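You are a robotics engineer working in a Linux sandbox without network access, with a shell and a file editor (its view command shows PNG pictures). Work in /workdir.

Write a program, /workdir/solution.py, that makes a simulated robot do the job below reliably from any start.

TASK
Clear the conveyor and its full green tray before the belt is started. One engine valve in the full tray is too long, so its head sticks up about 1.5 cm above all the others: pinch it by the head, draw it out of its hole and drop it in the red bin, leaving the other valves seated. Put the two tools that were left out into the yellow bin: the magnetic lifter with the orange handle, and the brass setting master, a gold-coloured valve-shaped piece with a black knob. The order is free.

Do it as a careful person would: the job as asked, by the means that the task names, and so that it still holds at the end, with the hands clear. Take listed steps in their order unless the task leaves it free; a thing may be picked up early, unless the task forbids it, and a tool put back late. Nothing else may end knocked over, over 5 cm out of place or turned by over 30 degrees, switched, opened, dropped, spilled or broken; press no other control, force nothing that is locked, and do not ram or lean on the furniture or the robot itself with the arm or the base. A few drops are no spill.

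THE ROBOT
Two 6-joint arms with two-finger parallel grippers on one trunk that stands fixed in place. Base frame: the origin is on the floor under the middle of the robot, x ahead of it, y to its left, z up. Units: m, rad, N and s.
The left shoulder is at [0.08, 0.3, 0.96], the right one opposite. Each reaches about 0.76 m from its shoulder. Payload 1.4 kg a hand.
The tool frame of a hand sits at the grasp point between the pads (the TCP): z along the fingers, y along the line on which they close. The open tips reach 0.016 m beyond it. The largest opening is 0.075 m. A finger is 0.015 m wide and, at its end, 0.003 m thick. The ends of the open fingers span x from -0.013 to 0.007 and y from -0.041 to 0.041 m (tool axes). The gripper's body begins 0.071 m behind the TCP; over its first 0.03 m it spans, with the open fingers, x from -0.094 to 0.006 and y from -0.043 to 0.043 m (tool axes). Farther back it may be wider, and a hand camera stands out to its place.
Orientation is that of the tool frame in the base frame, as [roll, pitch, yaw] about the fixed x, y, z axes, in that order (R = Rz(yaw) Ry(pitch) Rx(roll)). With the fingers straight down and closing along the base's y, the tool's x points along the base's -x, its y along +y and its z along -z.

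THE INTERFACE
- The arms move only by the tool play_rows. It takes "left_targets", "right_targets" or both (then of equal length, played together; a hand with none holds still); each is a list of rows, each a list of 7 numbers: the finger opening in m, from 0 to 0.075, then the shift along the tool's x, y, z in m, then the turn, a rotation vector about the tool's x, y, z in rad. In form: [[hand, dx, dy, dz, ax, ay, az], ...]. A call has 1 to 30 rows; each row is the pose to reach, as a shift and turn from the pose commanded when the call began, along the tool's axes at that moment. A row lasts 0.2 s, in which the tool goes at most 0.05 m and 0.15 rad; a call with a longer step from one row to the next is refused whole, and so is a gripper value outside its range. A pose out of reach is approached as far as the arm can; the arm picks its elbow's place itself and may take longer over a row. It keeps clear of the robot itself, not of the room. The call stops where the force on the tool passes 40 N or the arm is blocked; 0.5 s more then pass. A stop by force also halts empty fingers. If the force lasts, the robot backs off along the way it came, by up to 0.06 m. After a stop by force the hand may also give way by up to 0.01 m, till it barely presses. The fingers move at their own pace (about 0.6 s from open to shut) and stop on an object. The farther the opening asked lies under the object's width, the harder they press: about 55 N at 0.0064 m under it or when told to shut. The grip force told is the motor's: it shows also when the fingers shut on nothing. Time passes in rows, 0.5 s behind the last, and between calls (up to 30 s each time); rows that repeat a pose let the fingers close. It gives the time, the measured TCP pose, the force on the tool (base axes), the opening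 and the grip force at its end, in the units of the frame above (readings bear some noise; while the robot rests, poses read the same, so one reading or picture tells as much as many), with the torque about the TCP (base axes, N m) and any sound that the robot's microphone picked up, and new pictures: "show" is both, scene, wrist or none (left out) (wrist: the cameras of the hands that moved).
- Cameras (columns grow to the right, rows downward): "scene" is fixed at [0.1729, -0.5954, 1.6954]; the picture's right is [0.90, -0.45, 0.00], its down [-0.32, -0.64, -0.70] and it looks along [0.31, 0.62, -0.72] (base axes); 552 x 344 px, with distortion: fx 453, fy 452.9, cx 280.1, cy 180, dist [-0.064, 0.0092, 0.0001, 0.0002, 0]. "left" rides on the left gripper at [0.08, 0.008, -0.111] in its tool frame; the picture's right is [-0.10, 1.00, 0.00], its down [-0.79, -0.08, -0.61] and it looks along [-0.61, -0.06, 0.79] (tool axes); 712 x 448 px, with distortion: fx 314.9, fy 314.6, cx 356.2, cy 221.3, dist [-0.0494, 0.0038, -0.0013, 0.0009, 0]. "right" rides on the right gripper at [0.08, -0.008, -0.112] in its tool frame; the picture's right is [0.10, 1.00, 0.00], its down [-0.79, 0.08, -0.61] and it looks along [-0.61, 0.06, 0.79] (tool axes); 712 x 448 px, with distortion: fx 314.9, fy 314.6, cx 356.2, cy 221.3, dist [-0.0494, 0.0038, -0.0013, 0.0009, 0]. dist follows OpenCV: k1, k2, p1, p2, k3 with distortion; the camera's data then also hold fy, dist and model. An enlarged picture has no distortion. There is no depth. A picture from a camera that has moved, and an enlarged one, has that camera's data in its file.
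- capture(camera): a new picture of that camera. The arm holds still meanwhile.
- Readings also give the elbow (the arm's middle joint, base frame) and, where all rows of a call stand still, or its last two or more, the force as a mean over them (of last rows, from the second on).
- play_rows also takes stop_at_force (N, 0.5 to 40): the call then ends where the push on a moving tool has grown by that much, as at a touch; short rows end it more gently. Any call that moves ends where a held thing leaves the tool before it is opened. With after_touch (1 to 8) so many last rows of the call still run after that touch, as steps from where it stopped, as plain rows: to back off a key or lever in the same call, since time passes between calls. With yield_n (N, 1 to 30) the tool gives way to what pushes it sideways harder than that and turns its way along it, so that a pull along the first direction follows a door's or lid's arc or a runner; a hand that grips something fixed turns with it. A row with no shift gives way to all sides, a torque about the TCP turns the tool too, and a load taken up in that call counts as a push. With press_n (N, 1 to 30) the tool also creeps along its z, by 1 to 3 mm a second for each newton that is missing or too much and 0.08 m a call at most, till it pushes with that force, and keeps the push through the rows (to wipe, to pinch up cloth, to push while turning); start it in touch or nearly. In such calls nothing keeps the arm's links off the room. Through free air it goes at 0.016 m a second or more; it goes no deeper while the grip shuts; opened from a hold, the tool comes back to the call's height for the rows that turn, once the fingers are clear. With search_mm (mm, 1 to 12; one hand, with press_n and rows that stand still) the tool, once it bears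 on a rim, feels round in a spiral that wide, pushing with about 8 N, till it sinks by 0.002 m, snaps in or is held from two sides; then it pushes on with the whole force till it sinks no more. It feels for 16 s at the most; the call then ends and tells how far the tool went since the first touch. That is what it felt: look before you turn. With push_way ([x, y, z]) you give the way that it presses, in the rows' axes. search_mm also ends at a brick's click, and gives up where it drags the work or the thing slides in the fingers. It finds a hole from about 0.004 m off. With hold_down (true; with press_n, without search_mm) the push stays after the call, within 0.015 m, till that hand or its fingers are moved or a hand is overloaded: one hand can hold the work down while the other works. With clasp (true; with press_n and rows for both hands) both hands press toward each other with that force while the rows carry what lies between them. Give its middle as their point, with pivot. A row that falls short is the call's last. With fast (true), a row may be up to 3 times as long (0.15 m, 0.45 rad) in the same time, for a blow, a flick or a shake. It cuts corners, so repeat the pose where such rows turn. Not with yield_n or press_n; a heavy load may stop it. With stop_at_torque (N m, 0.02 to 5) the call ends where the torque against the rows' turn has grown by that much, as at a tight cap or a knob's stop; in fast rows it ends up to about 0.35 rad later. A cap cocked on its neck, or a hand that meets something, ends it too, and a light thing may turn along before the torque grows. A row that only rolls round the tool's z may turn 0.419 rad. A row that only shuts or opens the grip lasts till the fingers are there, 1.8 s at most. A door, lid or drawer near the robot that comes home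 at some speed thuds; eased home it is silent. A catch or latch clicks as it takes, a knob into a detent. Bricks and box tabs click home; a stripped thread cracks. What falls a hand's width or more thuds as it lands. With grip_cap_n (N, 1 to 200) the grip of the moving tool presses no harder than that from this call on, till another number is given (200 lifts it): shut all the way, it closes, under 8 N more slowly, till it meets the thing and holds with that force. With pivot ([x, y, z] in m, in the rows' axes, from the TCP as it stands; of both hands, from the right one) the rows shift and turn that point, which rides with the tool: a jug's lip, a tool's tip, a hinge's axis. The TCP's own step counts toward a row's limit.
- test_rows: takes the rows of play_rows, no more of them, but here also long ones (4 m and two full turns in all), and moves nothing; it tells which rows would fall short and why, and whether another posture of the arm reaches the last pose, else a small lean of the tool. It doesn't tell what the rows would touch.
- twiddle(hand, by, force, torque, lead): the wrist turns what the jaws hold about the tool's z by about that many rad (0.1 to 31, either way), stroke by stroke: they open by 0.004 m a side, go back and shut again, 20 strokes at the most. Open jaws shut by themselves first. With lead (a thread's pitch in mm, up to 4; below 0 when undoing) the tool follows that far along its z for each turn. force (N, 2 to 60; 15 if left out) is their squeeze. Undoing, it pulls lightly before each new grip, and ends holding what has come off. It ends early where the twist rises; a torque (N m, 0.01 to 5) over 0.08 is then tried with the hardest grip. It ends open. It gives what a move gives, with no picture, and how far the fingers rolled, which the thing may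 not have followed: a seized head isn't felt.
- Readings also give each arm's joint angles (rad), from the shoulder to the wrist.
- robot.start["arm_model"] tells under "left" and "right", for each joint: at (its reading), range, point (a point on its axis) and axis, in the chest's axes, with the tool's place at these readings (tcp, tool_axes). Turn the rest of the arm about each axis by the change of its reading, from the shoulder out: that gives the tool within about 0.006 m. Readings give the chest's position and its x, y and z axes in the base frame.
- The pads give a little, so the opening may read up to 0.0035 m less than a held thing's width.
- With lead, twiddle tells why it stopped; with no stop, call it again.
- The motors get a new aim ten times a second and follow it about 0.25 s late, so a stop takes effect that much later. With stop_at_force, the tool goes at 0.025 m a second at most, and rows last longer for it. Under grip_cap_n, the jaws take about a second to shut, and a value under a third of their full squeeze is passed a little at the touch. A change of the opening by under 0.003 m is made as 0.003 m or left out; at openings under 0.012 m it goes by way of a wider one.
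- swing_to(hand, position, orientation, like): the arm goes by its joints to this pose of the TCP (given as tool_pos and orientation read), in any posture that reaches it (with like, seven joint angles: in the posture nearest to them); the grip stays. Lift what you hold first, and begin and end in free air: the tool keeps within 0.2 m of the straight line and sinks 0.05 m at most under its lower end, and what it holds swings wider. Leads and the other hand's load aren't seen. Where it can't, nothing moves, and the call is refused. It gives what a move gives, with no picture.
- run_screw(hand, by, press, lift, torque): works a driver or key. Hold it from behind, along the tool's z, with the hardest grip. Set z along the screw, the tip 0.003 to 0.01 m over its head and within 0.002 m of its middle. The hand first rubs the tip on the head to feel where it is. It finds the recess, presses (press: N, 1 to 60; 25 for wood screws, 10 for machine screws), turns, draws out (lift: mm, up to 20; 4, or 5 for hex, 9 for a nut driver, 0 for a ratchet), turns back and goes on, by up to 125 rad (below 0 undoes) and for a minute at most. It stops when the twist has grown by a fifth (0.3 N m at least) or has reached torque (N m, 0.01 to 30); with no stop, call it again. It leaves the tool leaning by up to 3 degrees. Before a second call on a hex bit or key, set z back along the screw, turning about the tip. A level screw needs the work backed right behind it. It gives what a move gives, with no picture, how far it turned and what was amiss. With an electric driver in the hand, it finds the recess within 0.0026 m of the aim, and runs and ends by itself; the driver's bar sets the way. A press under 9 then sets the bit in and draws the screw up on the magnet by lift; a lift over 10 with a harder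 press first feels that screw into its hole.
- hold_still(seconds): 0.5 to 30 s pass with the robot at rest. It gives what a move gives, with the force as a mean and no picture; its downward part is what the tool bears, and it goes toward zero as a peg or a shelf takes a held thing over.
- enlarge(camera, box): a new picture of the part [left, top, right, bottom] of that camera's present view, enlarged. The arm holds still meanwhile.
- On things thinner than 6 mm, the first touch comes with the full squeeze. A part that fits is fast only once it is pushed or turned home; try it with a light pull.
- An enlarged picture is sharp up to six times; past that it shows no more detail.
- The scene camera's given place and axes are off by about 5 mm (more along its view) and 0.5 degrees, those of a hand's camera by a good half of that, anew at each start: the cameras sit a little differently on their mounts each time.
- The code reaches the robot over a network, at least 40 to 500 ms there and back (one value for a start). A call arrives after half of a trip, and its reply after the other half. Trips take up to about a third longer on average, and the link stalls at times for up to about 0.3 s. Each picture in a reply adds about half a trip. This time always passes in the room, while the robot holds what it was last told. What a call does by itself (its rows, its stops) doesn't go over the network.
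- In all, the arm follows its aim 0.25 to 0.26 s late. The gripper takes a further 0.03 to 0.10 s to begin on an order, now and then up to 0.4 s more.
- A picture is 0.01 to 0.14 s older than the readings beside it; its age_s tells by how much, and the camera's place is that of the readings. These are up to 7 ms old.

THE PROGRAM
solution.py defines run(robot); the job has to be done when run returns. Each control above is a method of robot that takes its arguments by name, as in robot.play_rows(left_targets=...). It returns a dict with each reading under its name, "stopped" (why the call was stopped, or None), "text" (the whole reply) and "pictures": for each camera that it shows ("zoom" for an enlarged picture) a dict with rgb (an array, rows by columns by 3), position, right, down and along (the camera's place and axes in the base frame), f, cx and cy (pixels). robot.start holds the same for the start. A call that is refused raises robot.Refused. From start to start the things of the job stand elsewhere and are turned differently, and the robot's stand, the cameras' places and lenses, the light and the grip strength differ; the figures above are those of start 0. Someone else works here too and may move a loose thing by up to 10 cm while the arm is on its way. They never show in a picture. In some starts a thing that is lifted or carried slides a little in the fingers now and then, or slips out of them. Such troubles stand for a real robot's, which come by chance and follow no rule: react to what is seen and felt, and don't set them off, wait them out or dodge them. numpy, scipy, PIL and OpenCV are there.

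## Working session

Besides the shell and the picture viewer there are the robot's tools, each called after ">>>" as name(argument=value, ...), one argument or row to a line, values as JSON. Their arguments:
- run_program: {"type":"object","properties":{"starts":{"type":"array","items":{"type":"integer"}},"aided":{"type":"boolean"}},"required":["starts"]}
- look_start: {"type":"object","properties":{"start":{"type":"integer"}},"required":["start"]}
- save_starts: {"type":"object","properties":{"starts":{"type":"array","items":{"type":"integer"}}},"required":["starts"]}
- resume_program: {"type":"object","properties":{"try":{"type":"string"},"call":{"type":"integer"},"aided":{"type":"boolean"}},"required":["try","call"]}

Start 0 reads:
clock: 0.0
left_tool_pos: [0.3057, 0.3023, 1.0315]
left_orientation: [3.134, 0.0, -3.142]
left_contact_force: [0.7, -0.2, -0.7]
left_torque: [0.03, -0.01, 0.02]
left_opening: 0.0749
left_grasp_force: 0.1
left_joint angles: [-0.003, 0.084, 0.0, 1.531, 1.525, 1.578, -0.005]
left_elbow: [0.102, 0.3002, 1.223]
right_tool_pos: [0.2363, -0.4632, 1.0344]
right_orientation: [-3.133, -0.004, 3.138]
right_contact_force: [0.6, 0.4, -0.5]
right_torque: [0.0, 0.01, -0.02]
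right_opening: 0.0749
right_grasp_force: 0.1
right_joint angles: [-0.632, 0.024, 0.0, 1.585, 1.529, 1.58, -0.628]
right_elbow: [0.0808, -0.316, 1.2241]
chest position: [-0.0, 0.0002, 0.9601]
chest axes: [[1.0, 0.0, 0.0], [0.0, 1.0, 0.0], [0.0, 0.0, 1.0]]
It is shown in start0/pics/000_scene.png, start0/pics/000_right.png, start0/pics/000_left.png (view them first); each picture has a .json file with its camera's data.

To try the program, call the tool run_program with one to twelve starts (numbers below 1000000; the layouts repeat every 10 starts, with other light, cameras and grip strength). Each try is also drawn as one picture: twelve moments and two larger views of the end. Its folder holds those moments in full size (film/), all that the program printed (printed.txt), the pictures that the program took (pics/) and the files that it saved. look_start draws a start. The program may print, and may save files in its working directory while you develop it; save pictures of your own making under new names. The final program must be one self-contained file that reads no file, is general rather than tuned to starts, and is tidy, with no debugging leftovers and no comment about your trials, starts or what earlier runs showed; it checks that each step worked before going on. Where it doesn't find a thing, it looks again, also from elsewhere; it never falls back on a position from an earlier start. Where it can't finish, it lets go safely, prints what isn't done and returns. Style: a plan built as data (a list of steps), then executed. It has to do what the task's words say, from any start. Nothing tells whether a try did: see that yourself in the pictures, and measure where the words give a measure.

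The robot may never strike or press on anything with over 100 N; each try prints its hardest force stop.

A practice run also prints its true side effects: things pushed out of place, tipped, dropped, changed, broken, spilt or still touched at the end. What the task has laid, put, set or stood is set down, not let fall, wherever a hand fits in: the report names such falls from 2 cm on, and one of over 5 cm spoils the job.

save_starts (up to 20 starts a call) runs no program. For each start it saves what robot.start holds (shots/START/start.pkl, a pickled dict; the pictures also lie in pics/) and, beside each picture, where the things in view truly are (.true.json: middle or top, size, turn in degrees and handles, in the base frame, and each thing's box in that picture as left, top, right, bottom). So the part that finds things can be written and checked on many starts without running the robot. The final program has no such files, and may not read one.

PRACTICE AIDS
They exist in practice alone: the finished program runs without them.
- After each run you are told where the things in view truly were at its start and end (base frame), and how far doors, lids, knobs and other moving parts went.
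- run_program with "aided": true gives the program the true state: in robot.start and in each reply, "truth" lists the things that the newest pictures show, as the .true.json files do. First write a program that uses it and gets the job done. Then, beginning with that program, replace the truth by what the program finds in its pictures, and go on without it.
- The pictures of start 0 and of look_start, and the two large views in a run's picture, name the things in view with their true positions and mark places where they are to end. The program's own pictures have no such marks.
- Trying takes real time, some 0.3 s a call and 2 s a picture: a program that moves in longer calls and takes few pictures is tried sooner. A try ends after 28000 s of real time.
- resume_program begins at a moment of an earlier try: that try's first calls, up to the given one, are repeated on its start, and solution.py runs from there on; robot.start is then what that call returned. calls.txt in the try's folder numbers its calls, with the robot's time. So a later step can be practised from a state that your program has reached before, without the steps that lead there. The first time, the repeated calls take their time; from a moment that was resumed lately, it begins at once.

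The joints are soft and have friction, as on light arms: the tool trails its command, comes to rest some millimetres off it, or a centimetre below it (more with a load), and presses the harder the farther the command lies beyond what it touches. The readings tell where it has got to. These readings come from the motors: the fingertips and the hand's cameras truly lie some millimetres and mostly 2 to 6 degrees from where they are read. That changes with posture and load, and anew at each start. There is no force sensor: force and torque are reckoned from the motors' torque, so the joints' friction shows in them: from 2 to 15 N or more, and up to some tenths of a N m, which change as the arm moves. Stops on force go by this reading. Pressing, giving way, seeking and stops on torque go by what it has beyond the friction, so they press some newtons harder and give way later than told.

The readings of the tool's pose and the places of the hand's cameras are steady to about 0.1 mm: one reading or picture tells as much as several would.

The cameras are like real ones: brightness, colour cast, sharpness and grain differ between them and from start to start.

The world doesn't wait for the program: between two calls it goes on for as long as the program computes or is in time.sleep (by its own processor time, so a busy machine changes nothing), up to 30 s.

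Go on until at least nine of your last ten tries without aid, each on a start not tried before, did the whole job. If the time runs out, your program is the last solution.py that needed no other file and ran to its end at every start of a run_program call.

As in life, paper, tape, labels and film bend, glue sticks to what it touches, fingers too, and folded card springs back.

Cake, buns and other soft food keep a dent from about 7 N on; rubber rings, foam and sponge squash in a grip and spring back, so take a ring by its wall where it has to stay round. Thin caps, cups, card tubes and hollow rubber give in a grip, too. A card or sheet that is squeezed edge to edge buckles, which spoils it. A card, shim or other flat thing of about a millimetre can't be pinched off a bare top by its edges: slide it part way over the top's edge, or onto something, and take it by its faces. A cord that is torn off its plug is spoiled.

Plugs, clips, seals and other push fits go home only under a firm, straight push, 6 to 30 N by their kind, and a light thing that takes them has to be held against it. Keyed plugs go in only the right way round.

```bash
cd /workdir; ls -laR . | head -50; cat start0/pics/*.json; nproc; python3 -c "import cv2, scipy, numpy; print(cv2.__version__, scipy.__version__, numpy.__version__)"; pip list 2>/dev/null
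```

```text
.:
total 16
drwxr-xr-x  4 agent agent 4096 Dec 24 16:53 .
drwxr-xr-x 22 root  root  4096 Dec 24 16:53 ..
drwxr-xr-x  2 agent agent 4096 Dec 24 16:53 pics
drwxr-xr-x  3 agent agent 4096 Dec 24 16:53 start0

./pics:
total 8
drwxr-xr-x 2 agent agent 4096 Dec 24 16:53 .
drwxr-xr-x 4 agent agent 4096 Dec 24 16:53 ..

./start0:
total 12
drwxr-xr-x 3 agent agent 4096 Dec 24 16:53 .
drwxr-xr-x 4 agent agent 4096 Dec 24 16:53 ..
drwxr-xr-x 2 agent agent 4096 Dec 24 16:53 pics

./start0/pics:
total 1264
drwxr-xr-x 2 agent agent   4096 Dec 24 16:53 .
drwxr-xr-x 3 agent agent   4096 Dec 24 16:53 ..
-rw-r--r-- 1 agent agent    278 Jan  1  1970 000_left.json
-rw-r--r-- 1 agent agent 473785 Jan  1  1970 000_left.png
-rw-r--r-- 1 agent agent    278 Jan  1  1970 000_right.json
-rw-r--r-- 1 agent agent 481424 Jan  1  1970 000_right.png
-rw-r--r-- 1 agent agent    275 Jan  1  1970 000_scene.json
-rw-r--r-- 1 agent agent 314299 Jan  1  1970 000_scene.png
{"position": [0.2257, 0.3099, 1.1427], "right": [0.0988, 0.9951, 0.0073], "down": [0.7869, -0.0827, 0.6116], "along": [0.6092, -0.0546, -0.7912], "f": 314.9, "cx": 356.2, "cy": 221.3, "fy": 314.6, "dist": [-0.0494, 0.0038, -0.0013, 0.0009, 0], "model": "radial", "age_s": 0.111}{"position": [0.156, -0.4697, 1.1462], "right": [-0.0931, 0.9957, -0.0082], "down": [0.7895, 0.0787, 0.6087], "along": [0.6067, 0.0502, -0.7934], "f": 314.9, "cx": 356.2, "cy": 221.3, "fy": 314.6, "dist": [-0.0494, 0.0038, -0.0013, 0.0009, 0], "model": "radial", "age_s": 0.093}{"position": [0.1729, -0.5954, 1.6954], "right": [0.8954, -0.4453, 0.0], "down": [-0.3198, -0.6429, -0.696], "along": [0.3099, 0.6231, -0.7181], "f": 453.0, "cx": 280.1, "cy": 180.0, "fy": 452.9, "dist": [-0.064, 0.0092, 0.0001, 0.0002, 0], "model": "radial", "age_s": 0.092}2
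4.12.0 1.16.1 2.3.5
```

View /workdir/start0/pics/000_scene.png

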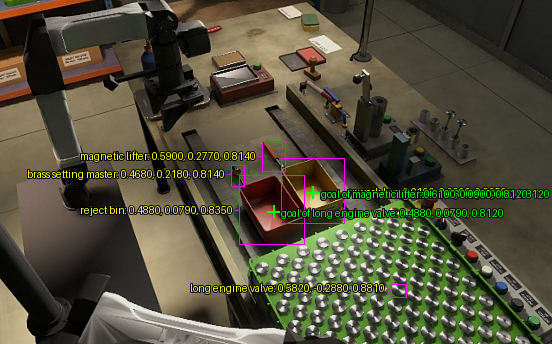

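View /workdir/start0/pics/000_right.png

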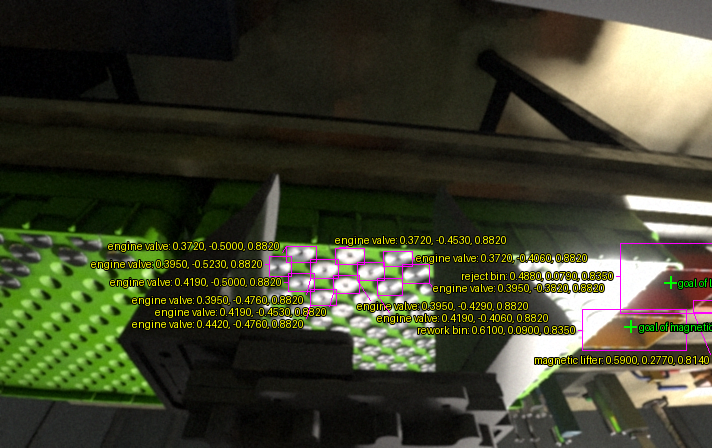

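View /workdir/start0/pics/000_left.png

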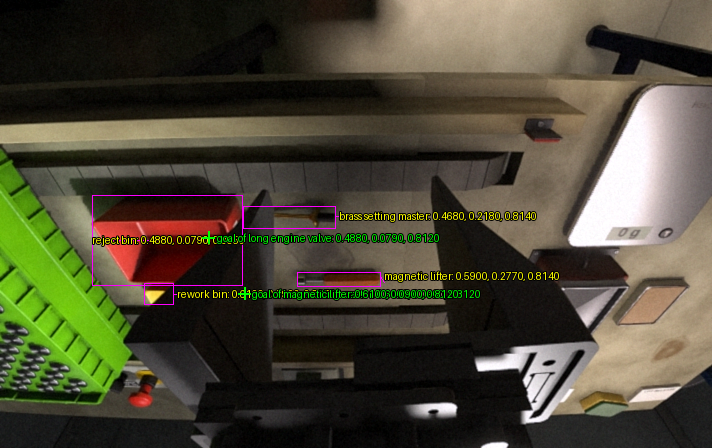

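>>> save_starts(
  starts=[0,1,2,3,4,5,6,7,8,9,10,11,12,13,14,15,16,17,18,19],
)

```text
shots/0: start.pkl, pics/000_scene.true.json, pics/000_right.true.json, pics/000_left.true.json
shots/1: start.pkl, pics/000_scene.true.json, pics/000_right.true.json, pics/000_left.true.json
shots/2: start.pkl, pics/000_scene.true.json, pics/000_right.true.json, pics/000_left.true.json
shots/3: start.pkl, pics/000_scene.true.json, pics/000_right.true.json, pics/000_left.true.json
shots/4: start.pkl, pics/000_scene.true.json, pics/000_right.true.json, pics/000_left.true.json
shots/5: start.pkl, pics/000_scene.true.json, pics/000_right.true.json, pics/000_left.true.json
shots/6: start.pkl, pics/000_scene.true.json, pics/000_right.true.json, pics/000_left.true.json
shots/7: start.pkl, pics/000_scene.true.json, pics/000_right.true.json, pics/000_left.true.json
shots/8: start.pkl, pics/000_scene.true.json, pics/000_right.true.json, pics/000_left.true.json
shots/9: start.pkl, pics/000_scene.true.json, pics/000_right.true.json, pics/000_left.true.json
shots/10: start.pkl, pics/000_scene.true.json, pics/000_right.true.json, pics/000_left.true.json
shots/11: start.pkl, pics/000_scene.true.json, pics/000_right.true.json, pics/000_left.true.json
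shots/12: start.pkl, pics/000_scene.true.json, pics/000_right.true.json, pics/000_left.true.json
shots/13: start.pkl, pics/000_scene.true.json, pics/000_right.true.json, pics/000_left.true.json
shots/14: start.pkl, pics/000_scene.true.json, pics/000_right.true.json, pics/000_left.true.json
shots/15: start.pkl, pics/000_scene.true.json, pics/000_right.true.json, pics/000_left.true.json
shots/16: start.pkl, pics/000_scene.true.json, pics/000_right.true.json, pics/000_left.true.json
shots/17: start.pkl, pics/000_scene.true.json, pics/000_right.true.json, pics/000_left.true.json
shots/18: start.pkl, pics/000_scene.true.json, pics/000_right.true.json, pics/000_left.true.json
shots/19: start.pkl, pics/000_scene.true.json, pics/000_right.true.json, pics/000_left.true.json
```

```bash
cd /workdir; ls shots shots/0 shots/0/pics; free -g
```

```text
shots:
0
1
10
11
12
13
14
15
16
17
18
19
2
3
4
5
6
7
8
9

shots/0:
pics
start.pkl

shots/0/pics:
000_left.json
000_left.png
000_left.true.json
000_right.json
000_right.png
000_right.true.json
000_scene.json
000_scene.png
000_scene.true.json
               total        used        free      shared  buff/cache   available
Mem:               3           0           3           0           0           3
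Swap:              0           0           0
```

```bash
cd /workdir; cat shots/0/pics/000_scene.true.json | head -c 3000; echo; python3 -c "
import pickle, json
d=pickle.load(open('shots/0/start.pkl','rb'))
for k,v in d.items():
    if k=='pictures':
        for c,p in v.items(): print(c,{a:(b if a!='rgb' else b.shape) for a,b in p.items()})
    else: print(k,':',v)
"
python3 -c "
from PIL import Image
W,H=552,344
for name,rng in (('a',range(0,10)),('b',range(10,20))):
    im=Image.new('RGB',(W*3,H*4))
    for i,s in enumerate(rng):
        im.paste(Image.open(f'shots/{s}/pics/000_scene.png'),((i%3)*W,(i//3)*H))
    im.save(f'/tmp/m_{name}.png')
"
```

```text
{"time_s": 0.0, "things": [{"name": "long engine valve", "centre": [0.582, -0.288, 0.881], "size": [0.028, 0.028, 0.11], "yaw": -180.0, "tilt": 1, "foot_top_z": [0.826, 0.936], "box": [391, 284, 406, 297]}, {"name": "reject bin", "centre": [0.488, 0.079, 0.835], "size": [0.16, 0.105, 0.06], "yaw": -90.0, "tilt": 0, "foot_top_z": [0.805, 0.865], "box": [239, 175, 304, 244]}, {"name": "brass setting master", "centre": [0.468, 0.218, 0.814], "size": [0.028, 0.028, 0.122], "yaw": 180.0, "tilt": 84, "foot_top_z": [0.791, 0.837], "box": [231, 165, 244, 186]}, {"name": "rework bin", "centre": [0.61, 0.09, 0.835], "size": [0.16, 0.105, 0.06], "yaw": 88.0, "tilt": 0, "foot_top_z": [0.805, 0.865], "box": [281, 158, 344, 223]}, {"name": "magnetic lifter", "centre": [0.59, 0.277, 0.814], "size": [0.018, 0.021, 0.125], "yaw": 180.0, "tilt": 90, "foot_top_z": [0.8, 0.828], "box": [262, 141, 285, 171]}, {"name": "engine valve", "centre": [0.372, -0.453, 0.882], "size": [0.028, 0.028, 0.096], "yaw": 180.0, "tilt": 0, "foot_top_z": [0.834, 0.93]}, {"name": "engine valve", "centre": [0.372, -0.5, 0.882], "size": [0.028, 0.028, 0.096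], "yaw": -180.0, "tilt": 0, "foot_top_z": [0.834, 0.93]}, {"name": "engine valve", "centre": [0.372, -0.406, 0.882], "size": [0.028, 0.028, 0.096], "yaw": 180.0, "tilt": 0, "foot_top_z": [0.834, 0.93]}, {"name": "engine valve", "centre": [0.395, -0.476, 0.882], "size": [0.028, 0.028, 0.096], "yaw": 180.0, "tilt": 0, "foot_top_z": [0.834, 0.93]}, {"name": "engine valve", "centre": [0.395, -0.429, 0.882], "size": [0.028, 0.028, 0.096], "yaw": -180.0, "tilt": 0, "foot_top_z": [0.834, 0.93]}, {"name": "engine valve", "centre": [0.395, -0.523, 0.882], "size": [0.028, 0.028, 0.096], "yaw": -180.0, "tilt": 0, "foot_top_z": [0.834, 0.93]}, {"name": "engine valve", "centre": [0.395, -0.382, 0.882], "size": [0.028, 0.028, 0.096], "yaw": -180.0, "tilt": 0, "foot_top_z": [0.834, 0.93]}, {"name": "engine valve", "centre": [0.419, -0.453, 0.882], "size": [0.028, 0.028, 0.096], "yaw": 180.0, "tilt": 0, "foot_top_z": [0.834, 0.93]}, {"name": "engine valve", "centre": [0.419, -0.5, 0.882], "size": [0.028, 0.028, 0.096], "yaw": 180.0, "tilt": 0, "foot_top_z": [0.834, 0.93]}, {"name": "engine valve", "centre": [0.419, -0.406, 0.882], "size": [0.028, 0.028, 0.096], "yaw": -180.0, "tilt": 0, "foot_top_z": [0.834, 0.93]}, {"name": "engine valve", "centre": [0.442, -0.476, 0.882], "size": [0.028, 0.028, 0.096], "yaw": 180.0, "tilt": 0, "foot_top_z": [0.834, 0.93]}]}
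stopped : None
text : clock: 0.0
left_tool_pos: [0.3057, 0.3023, 1.0315]
left_orientation: [3.134, 0.0, -3.142]
left_contact_force: [0.7, -0.2, -0.7]
left_torque: [0.03, -0.01, 0.02]
left_opening: 0.0749
left_grasp_force: 0.1
left_joint angles: [-0.003, 0.084, 0.0, 1.531, 1.525, 1.578, -0.005]
left_elbow: [0.102, 0.3002, 1.223]
right_tool_pos: [0.2363, -0.4632, 1.0344]
right_orientation: [-3.133, -0.004, 3.138]
right_contact_force: [0.6, 0.4, -0.5]
right_torque: [0.0, 0.01, -0.02]
right_opening: 0.0749
right_grasp_force: 0.1
right_joint angles: [-0.632, 0.024, 0.0, 1.585, 1.529, 1.58, -0.628]
right_elbow: [0.0808, -0.316, 1.2241]
chest position: [-0.0, 0.0002, 0.9601]
chest axes: [[1.0, 0.0, 0.0], [0.0, 1.0, 0.0], [0.0, 0.0, 1.0]]
clock : 0.0
left_tool_pos : [0.3057, 0.3023, 1.0315]
left_orientation : [3.134, 0.0, -3.142]
left_contact_force : [0.7, -0.2, -0.7]
left_torque : [0.03, -0.01, 0.02]
left_opening : 0.0749
left_grasp_force : 0.1
left_joint angles : [-0.003, 0.084, 0.0, 1.531, 1.525, 1.578, -0.005]
left_elbow : [0.102, 0.3002, 1.223]
right_tool_pos : [0.2363, -0.4632, 1.0344]
right_orientation : [-3.133, -0.004, 3.138]
right_contact_force : [0.6, 0.4, -0.5]
right_torque : [0.0, 0.01, -0.02]
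right_opening : 0.0749
right_grasp_force : 0.1
right_joint angles : [-0.632, 0.024, 0.0, 1.585, 1.529, 1.58, -0.628]
right_elbow : [0.0808, -0.316, 1.2241]
chest position : [-0.0, 0.0002, 0.9601]
chest axes : [[1.0, 0.0, 0.0], [0.0, 1.0, 0.0], [0.0, 0.0, 1.0]]
scene {'position': array([ 0.1729, -0.5954,  1.6954]), 'right': array([ 0.8954, -0.4453,  0.    ]), 'down': array([-0.3198, -0.6429, -0.696 ]), 'along': array([ 0.3099,  0.6231, -0.7181]), 'f': 453.0, 'cx': 280.1, 'cy': 180.0, 'fy': 452.9, 'dist': array([-0.064 ,  0.0092,  0.0001,  0.0002,  0.    ]), 'model': 'radial', 'age_s': 0.092, 'rgb': (344, 552, 3)}
right {'position': array([ 0.156 , -0.4697,  1.1462]), 'right': array([-0.0931,  0.9957, -0.0082]), 'down': array([0.7895, 0.0787, 0.6087]), 'along': array([ 0.6067,  0.0502, -0.7934]), 'f': 314.9, 'cx': 356.2, 'cy': 221.3, 'fy': 314.6, 'dist': array([-0.0494,  0.0038, -0.0013,  0.0009,  0.    ]), 'model': 'radial', 'age_s': 0.093, 'rgb': (448, 712, 3)}
left {'position': array([0.2257, 0.3099, 1.1427]), 'right': array([0.0988, 0.9951, 0.0073]), 'down': array([ 0.7869, -0.0827,  0.6116]), 'along': array([ 0.6092, -0.0546, -0.7912]), 'f': 314.9, 'cx': 356.2, 'cy': 221.3, 'fy': 314.6, 'dist': array([-0.0494,  0.0038, -0.0013,  0.0009,  0.    ]), 'model': 'radial', 'age_s': 0.111, 'rgb': (448, 712, 3)}
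arm_model : {'left': {'at': [-0.00436, 0.08412, 0.0, 1.53135, 1.52524, 1.57725, -0.00471], 'range': [[-2.58309, 3.01942], [-1.53589, 2.05949], [0.0, 0.0], [0.03491, 3.05433], [-1.53589, 1.53589], [0.03491, 3.10669], [-2.05949, 2.05949]], 'point': [[0.06, 0.3, -0.0409], [0.08, 0.3001, 0.0], [0.08, 0.3001, 0.0], [0.1022, 0.3002, 0.2631], [0.3496, 0.3012, 0.312], [0.3892, 0.3014, 0.238], [0.3497, 0.3015, 0.2027]], 'axis': [[0.0, 0.0, -1.0], [-0.0043, 1.0, 0.0], [0.0, 0.0, 0.0], [-0.0043, 1.0, 0.0], [-0.0043, 1.0, 0.0], [1.0, 0.0043, 0.0006], [-0.0006, -0.0064, 1.0]], 'slides': [False, False, False, False, False, False, False], 'tcp': [0.3058, 0.3023, 0.0717], 'tool_axes': [[-1.0, 0.0004, -0.0006], [0.0004, 1.0, 0.0064], [0.0006, 0.0064, -1.0]]}, 'right': {'at': [-0.63198, 0.02426, 0.0, 1.58476, 1.52978, 1.58022, -0.62832], 'range': [[-2.58309, 3.01942], [-1.53589, 2.05949], [0.0, 0.0], [0.03491, 3.05433], [-1.53589, 1.53589], [0.03491, 3.10669], [-2.05949, 2.05949]], 'point': [[0.06, -0.3, -0.0409], [0.0762, -0.3118, 0.0], [0.0762, -0.3118, 0.0], [0.0813, -0.3156, 0.2639], [0.2807, -0.4615, 0.3146], [0.3127, -0.485, 0.2407], [0.2807, -0.462, 0.2053]], 'axis': [[0.0, 0.0, 1.0], [0.5907, 0.8069, 0.0], [0.0, 0.0, 0.0], [0.5907, 0.8069, 0.0], [0.5907, 0.8069, 0.0], [-0.8069, 0.5907, -0.003], [-0.0031, -0.0093, -1.0]], 'slides': [False, False, False, False, False, False, False], 'tcp': [0.2363, -0.4631, 0.0744], 'tool_axes': [[-1.0, 0.0038, 0.0031], [0.0037, 1.0, -0.0093], [-0.0031, -0.0093, -1.0]]}}
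```

View /tmp/m_a.png

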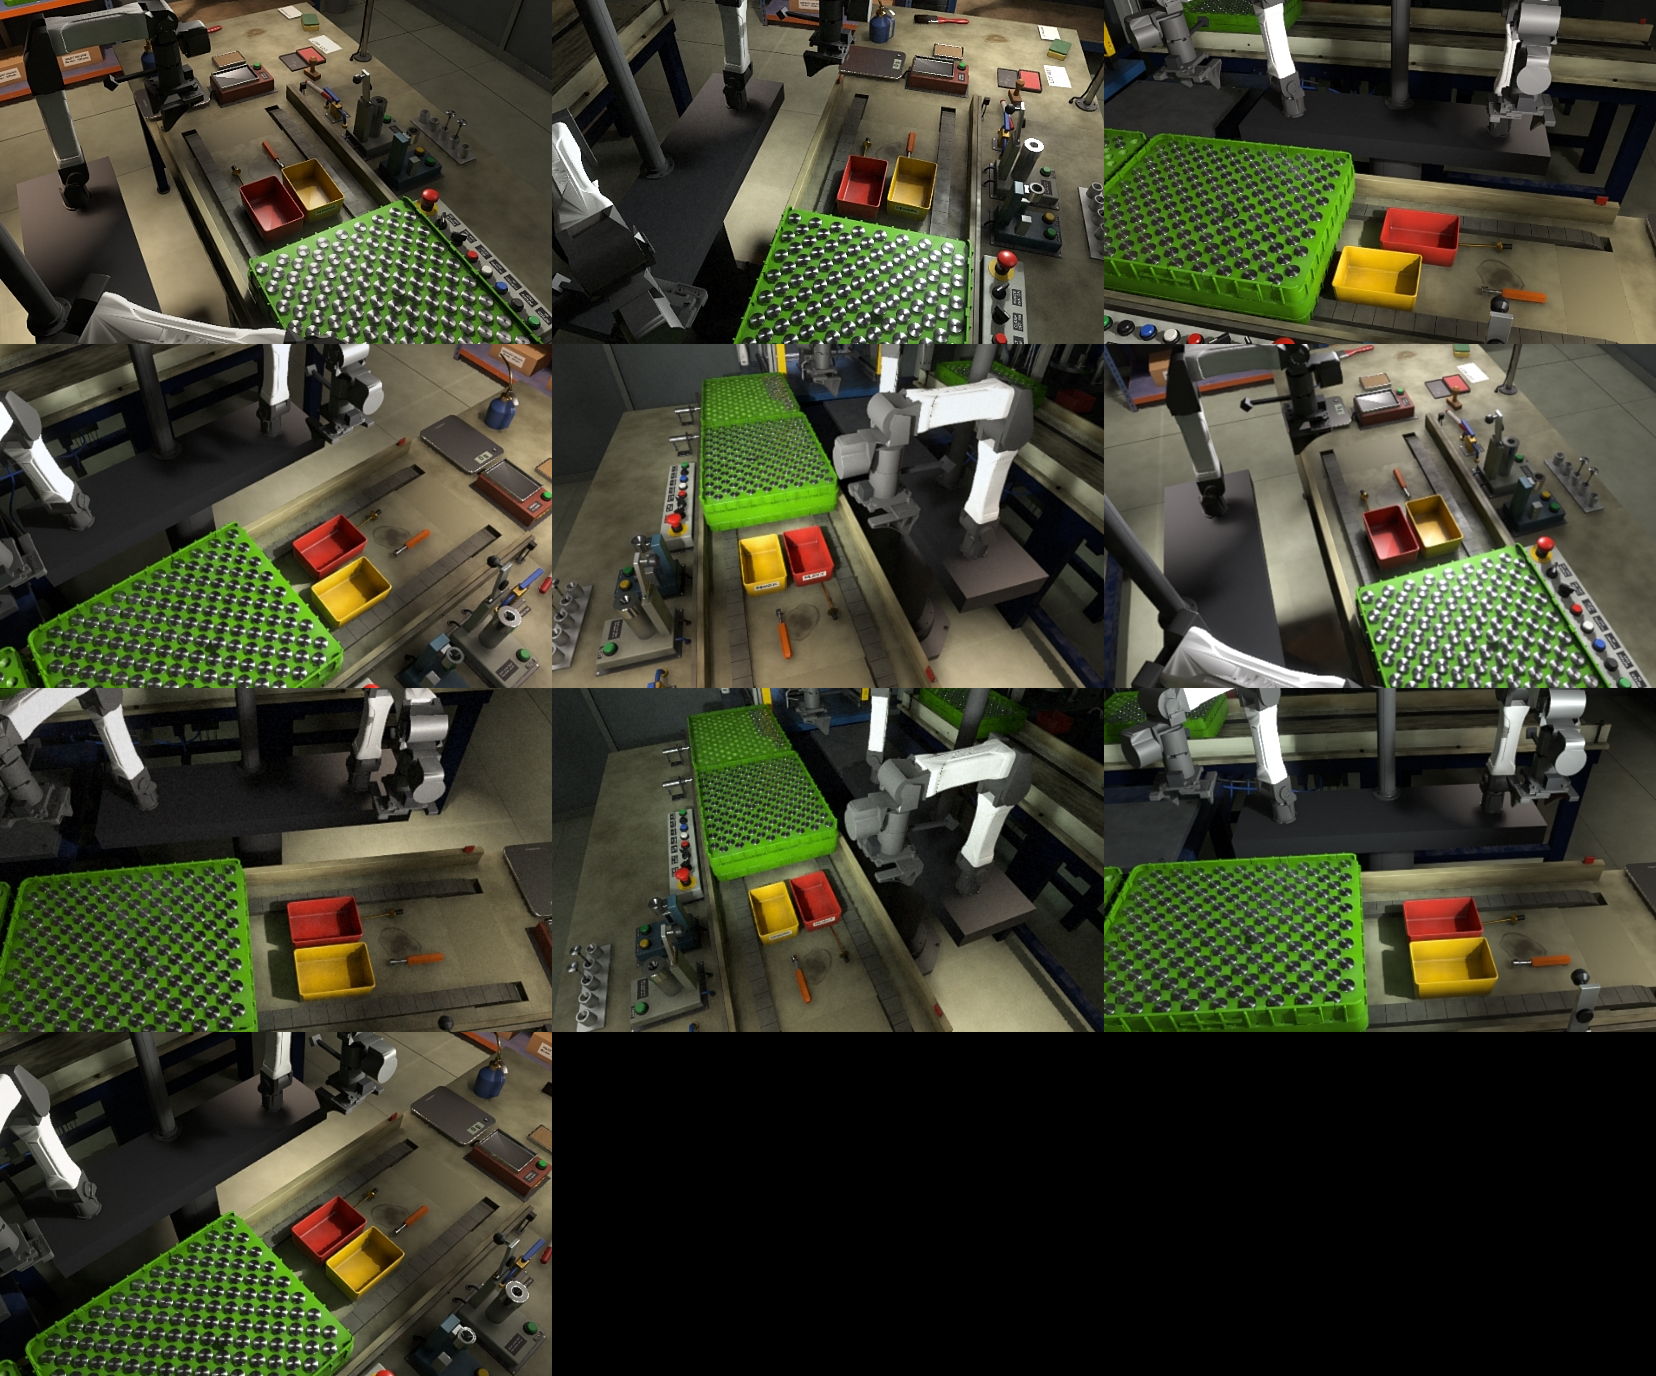

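```bash
cd /workdir; python3 -c "
import json,pickle
for s in range(20):
    seen={}
    for c in ('scene','left','right'):
        for t in json.load(open(f'shots/{s}/pics/000_{c}.true.json'))['things']:
            if t['name']!='engine valve': seen[t['name']]=t
            else: seen.setdefault('ev',t)
    d=pickle.load(open(f'shots/{s}/start.pkl','rb'))
    print(s,'L',d['left_tool_pos'],'R',d['right_tool_pos'],'chest',d['chest position'],'cam',d['scene']['position'], d['scene']['f'], d['left']['f'],d['right']['f'], d['left']['rgb'].shape)
    for n in sorted(seen):
        t=seen[n]; print('    ',n,t['centre'],t['size'],t['yaw'],t['tilt'],t['foot_top_z'], [k for k in t if k not in ('name','centre','size','yaw','tilt','foot_top_z','box')])
"
python3 -c "
from PIL import Image
W,H=712,448
for c in ('left','right'):
    im=Image.new('RGB',(W*2,H*3))
    for i,s in enumerate(range(1,7)):
        im.paste(Image.open(f'shots/{s}/pics/000_{c}.png'),((i%2)*W,(i//2)*H))
    im.save(f'/tmp/m_{c}.png')
"
```

```text
Traceback (most recent call last):
  File "<string>", line 10, in <module>
    print(s,'L',d['left_tool_pos'],'R',d['right_tool_pos'],'chest',d['chest position'],'cam',d['scene']['position'], d['scene']['f'], d['left']['f'],d['right']['f'], d['left']['rgb'].shape)
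                                                                                             ~^^^^^^^^^
KeyError: 'scene'
```

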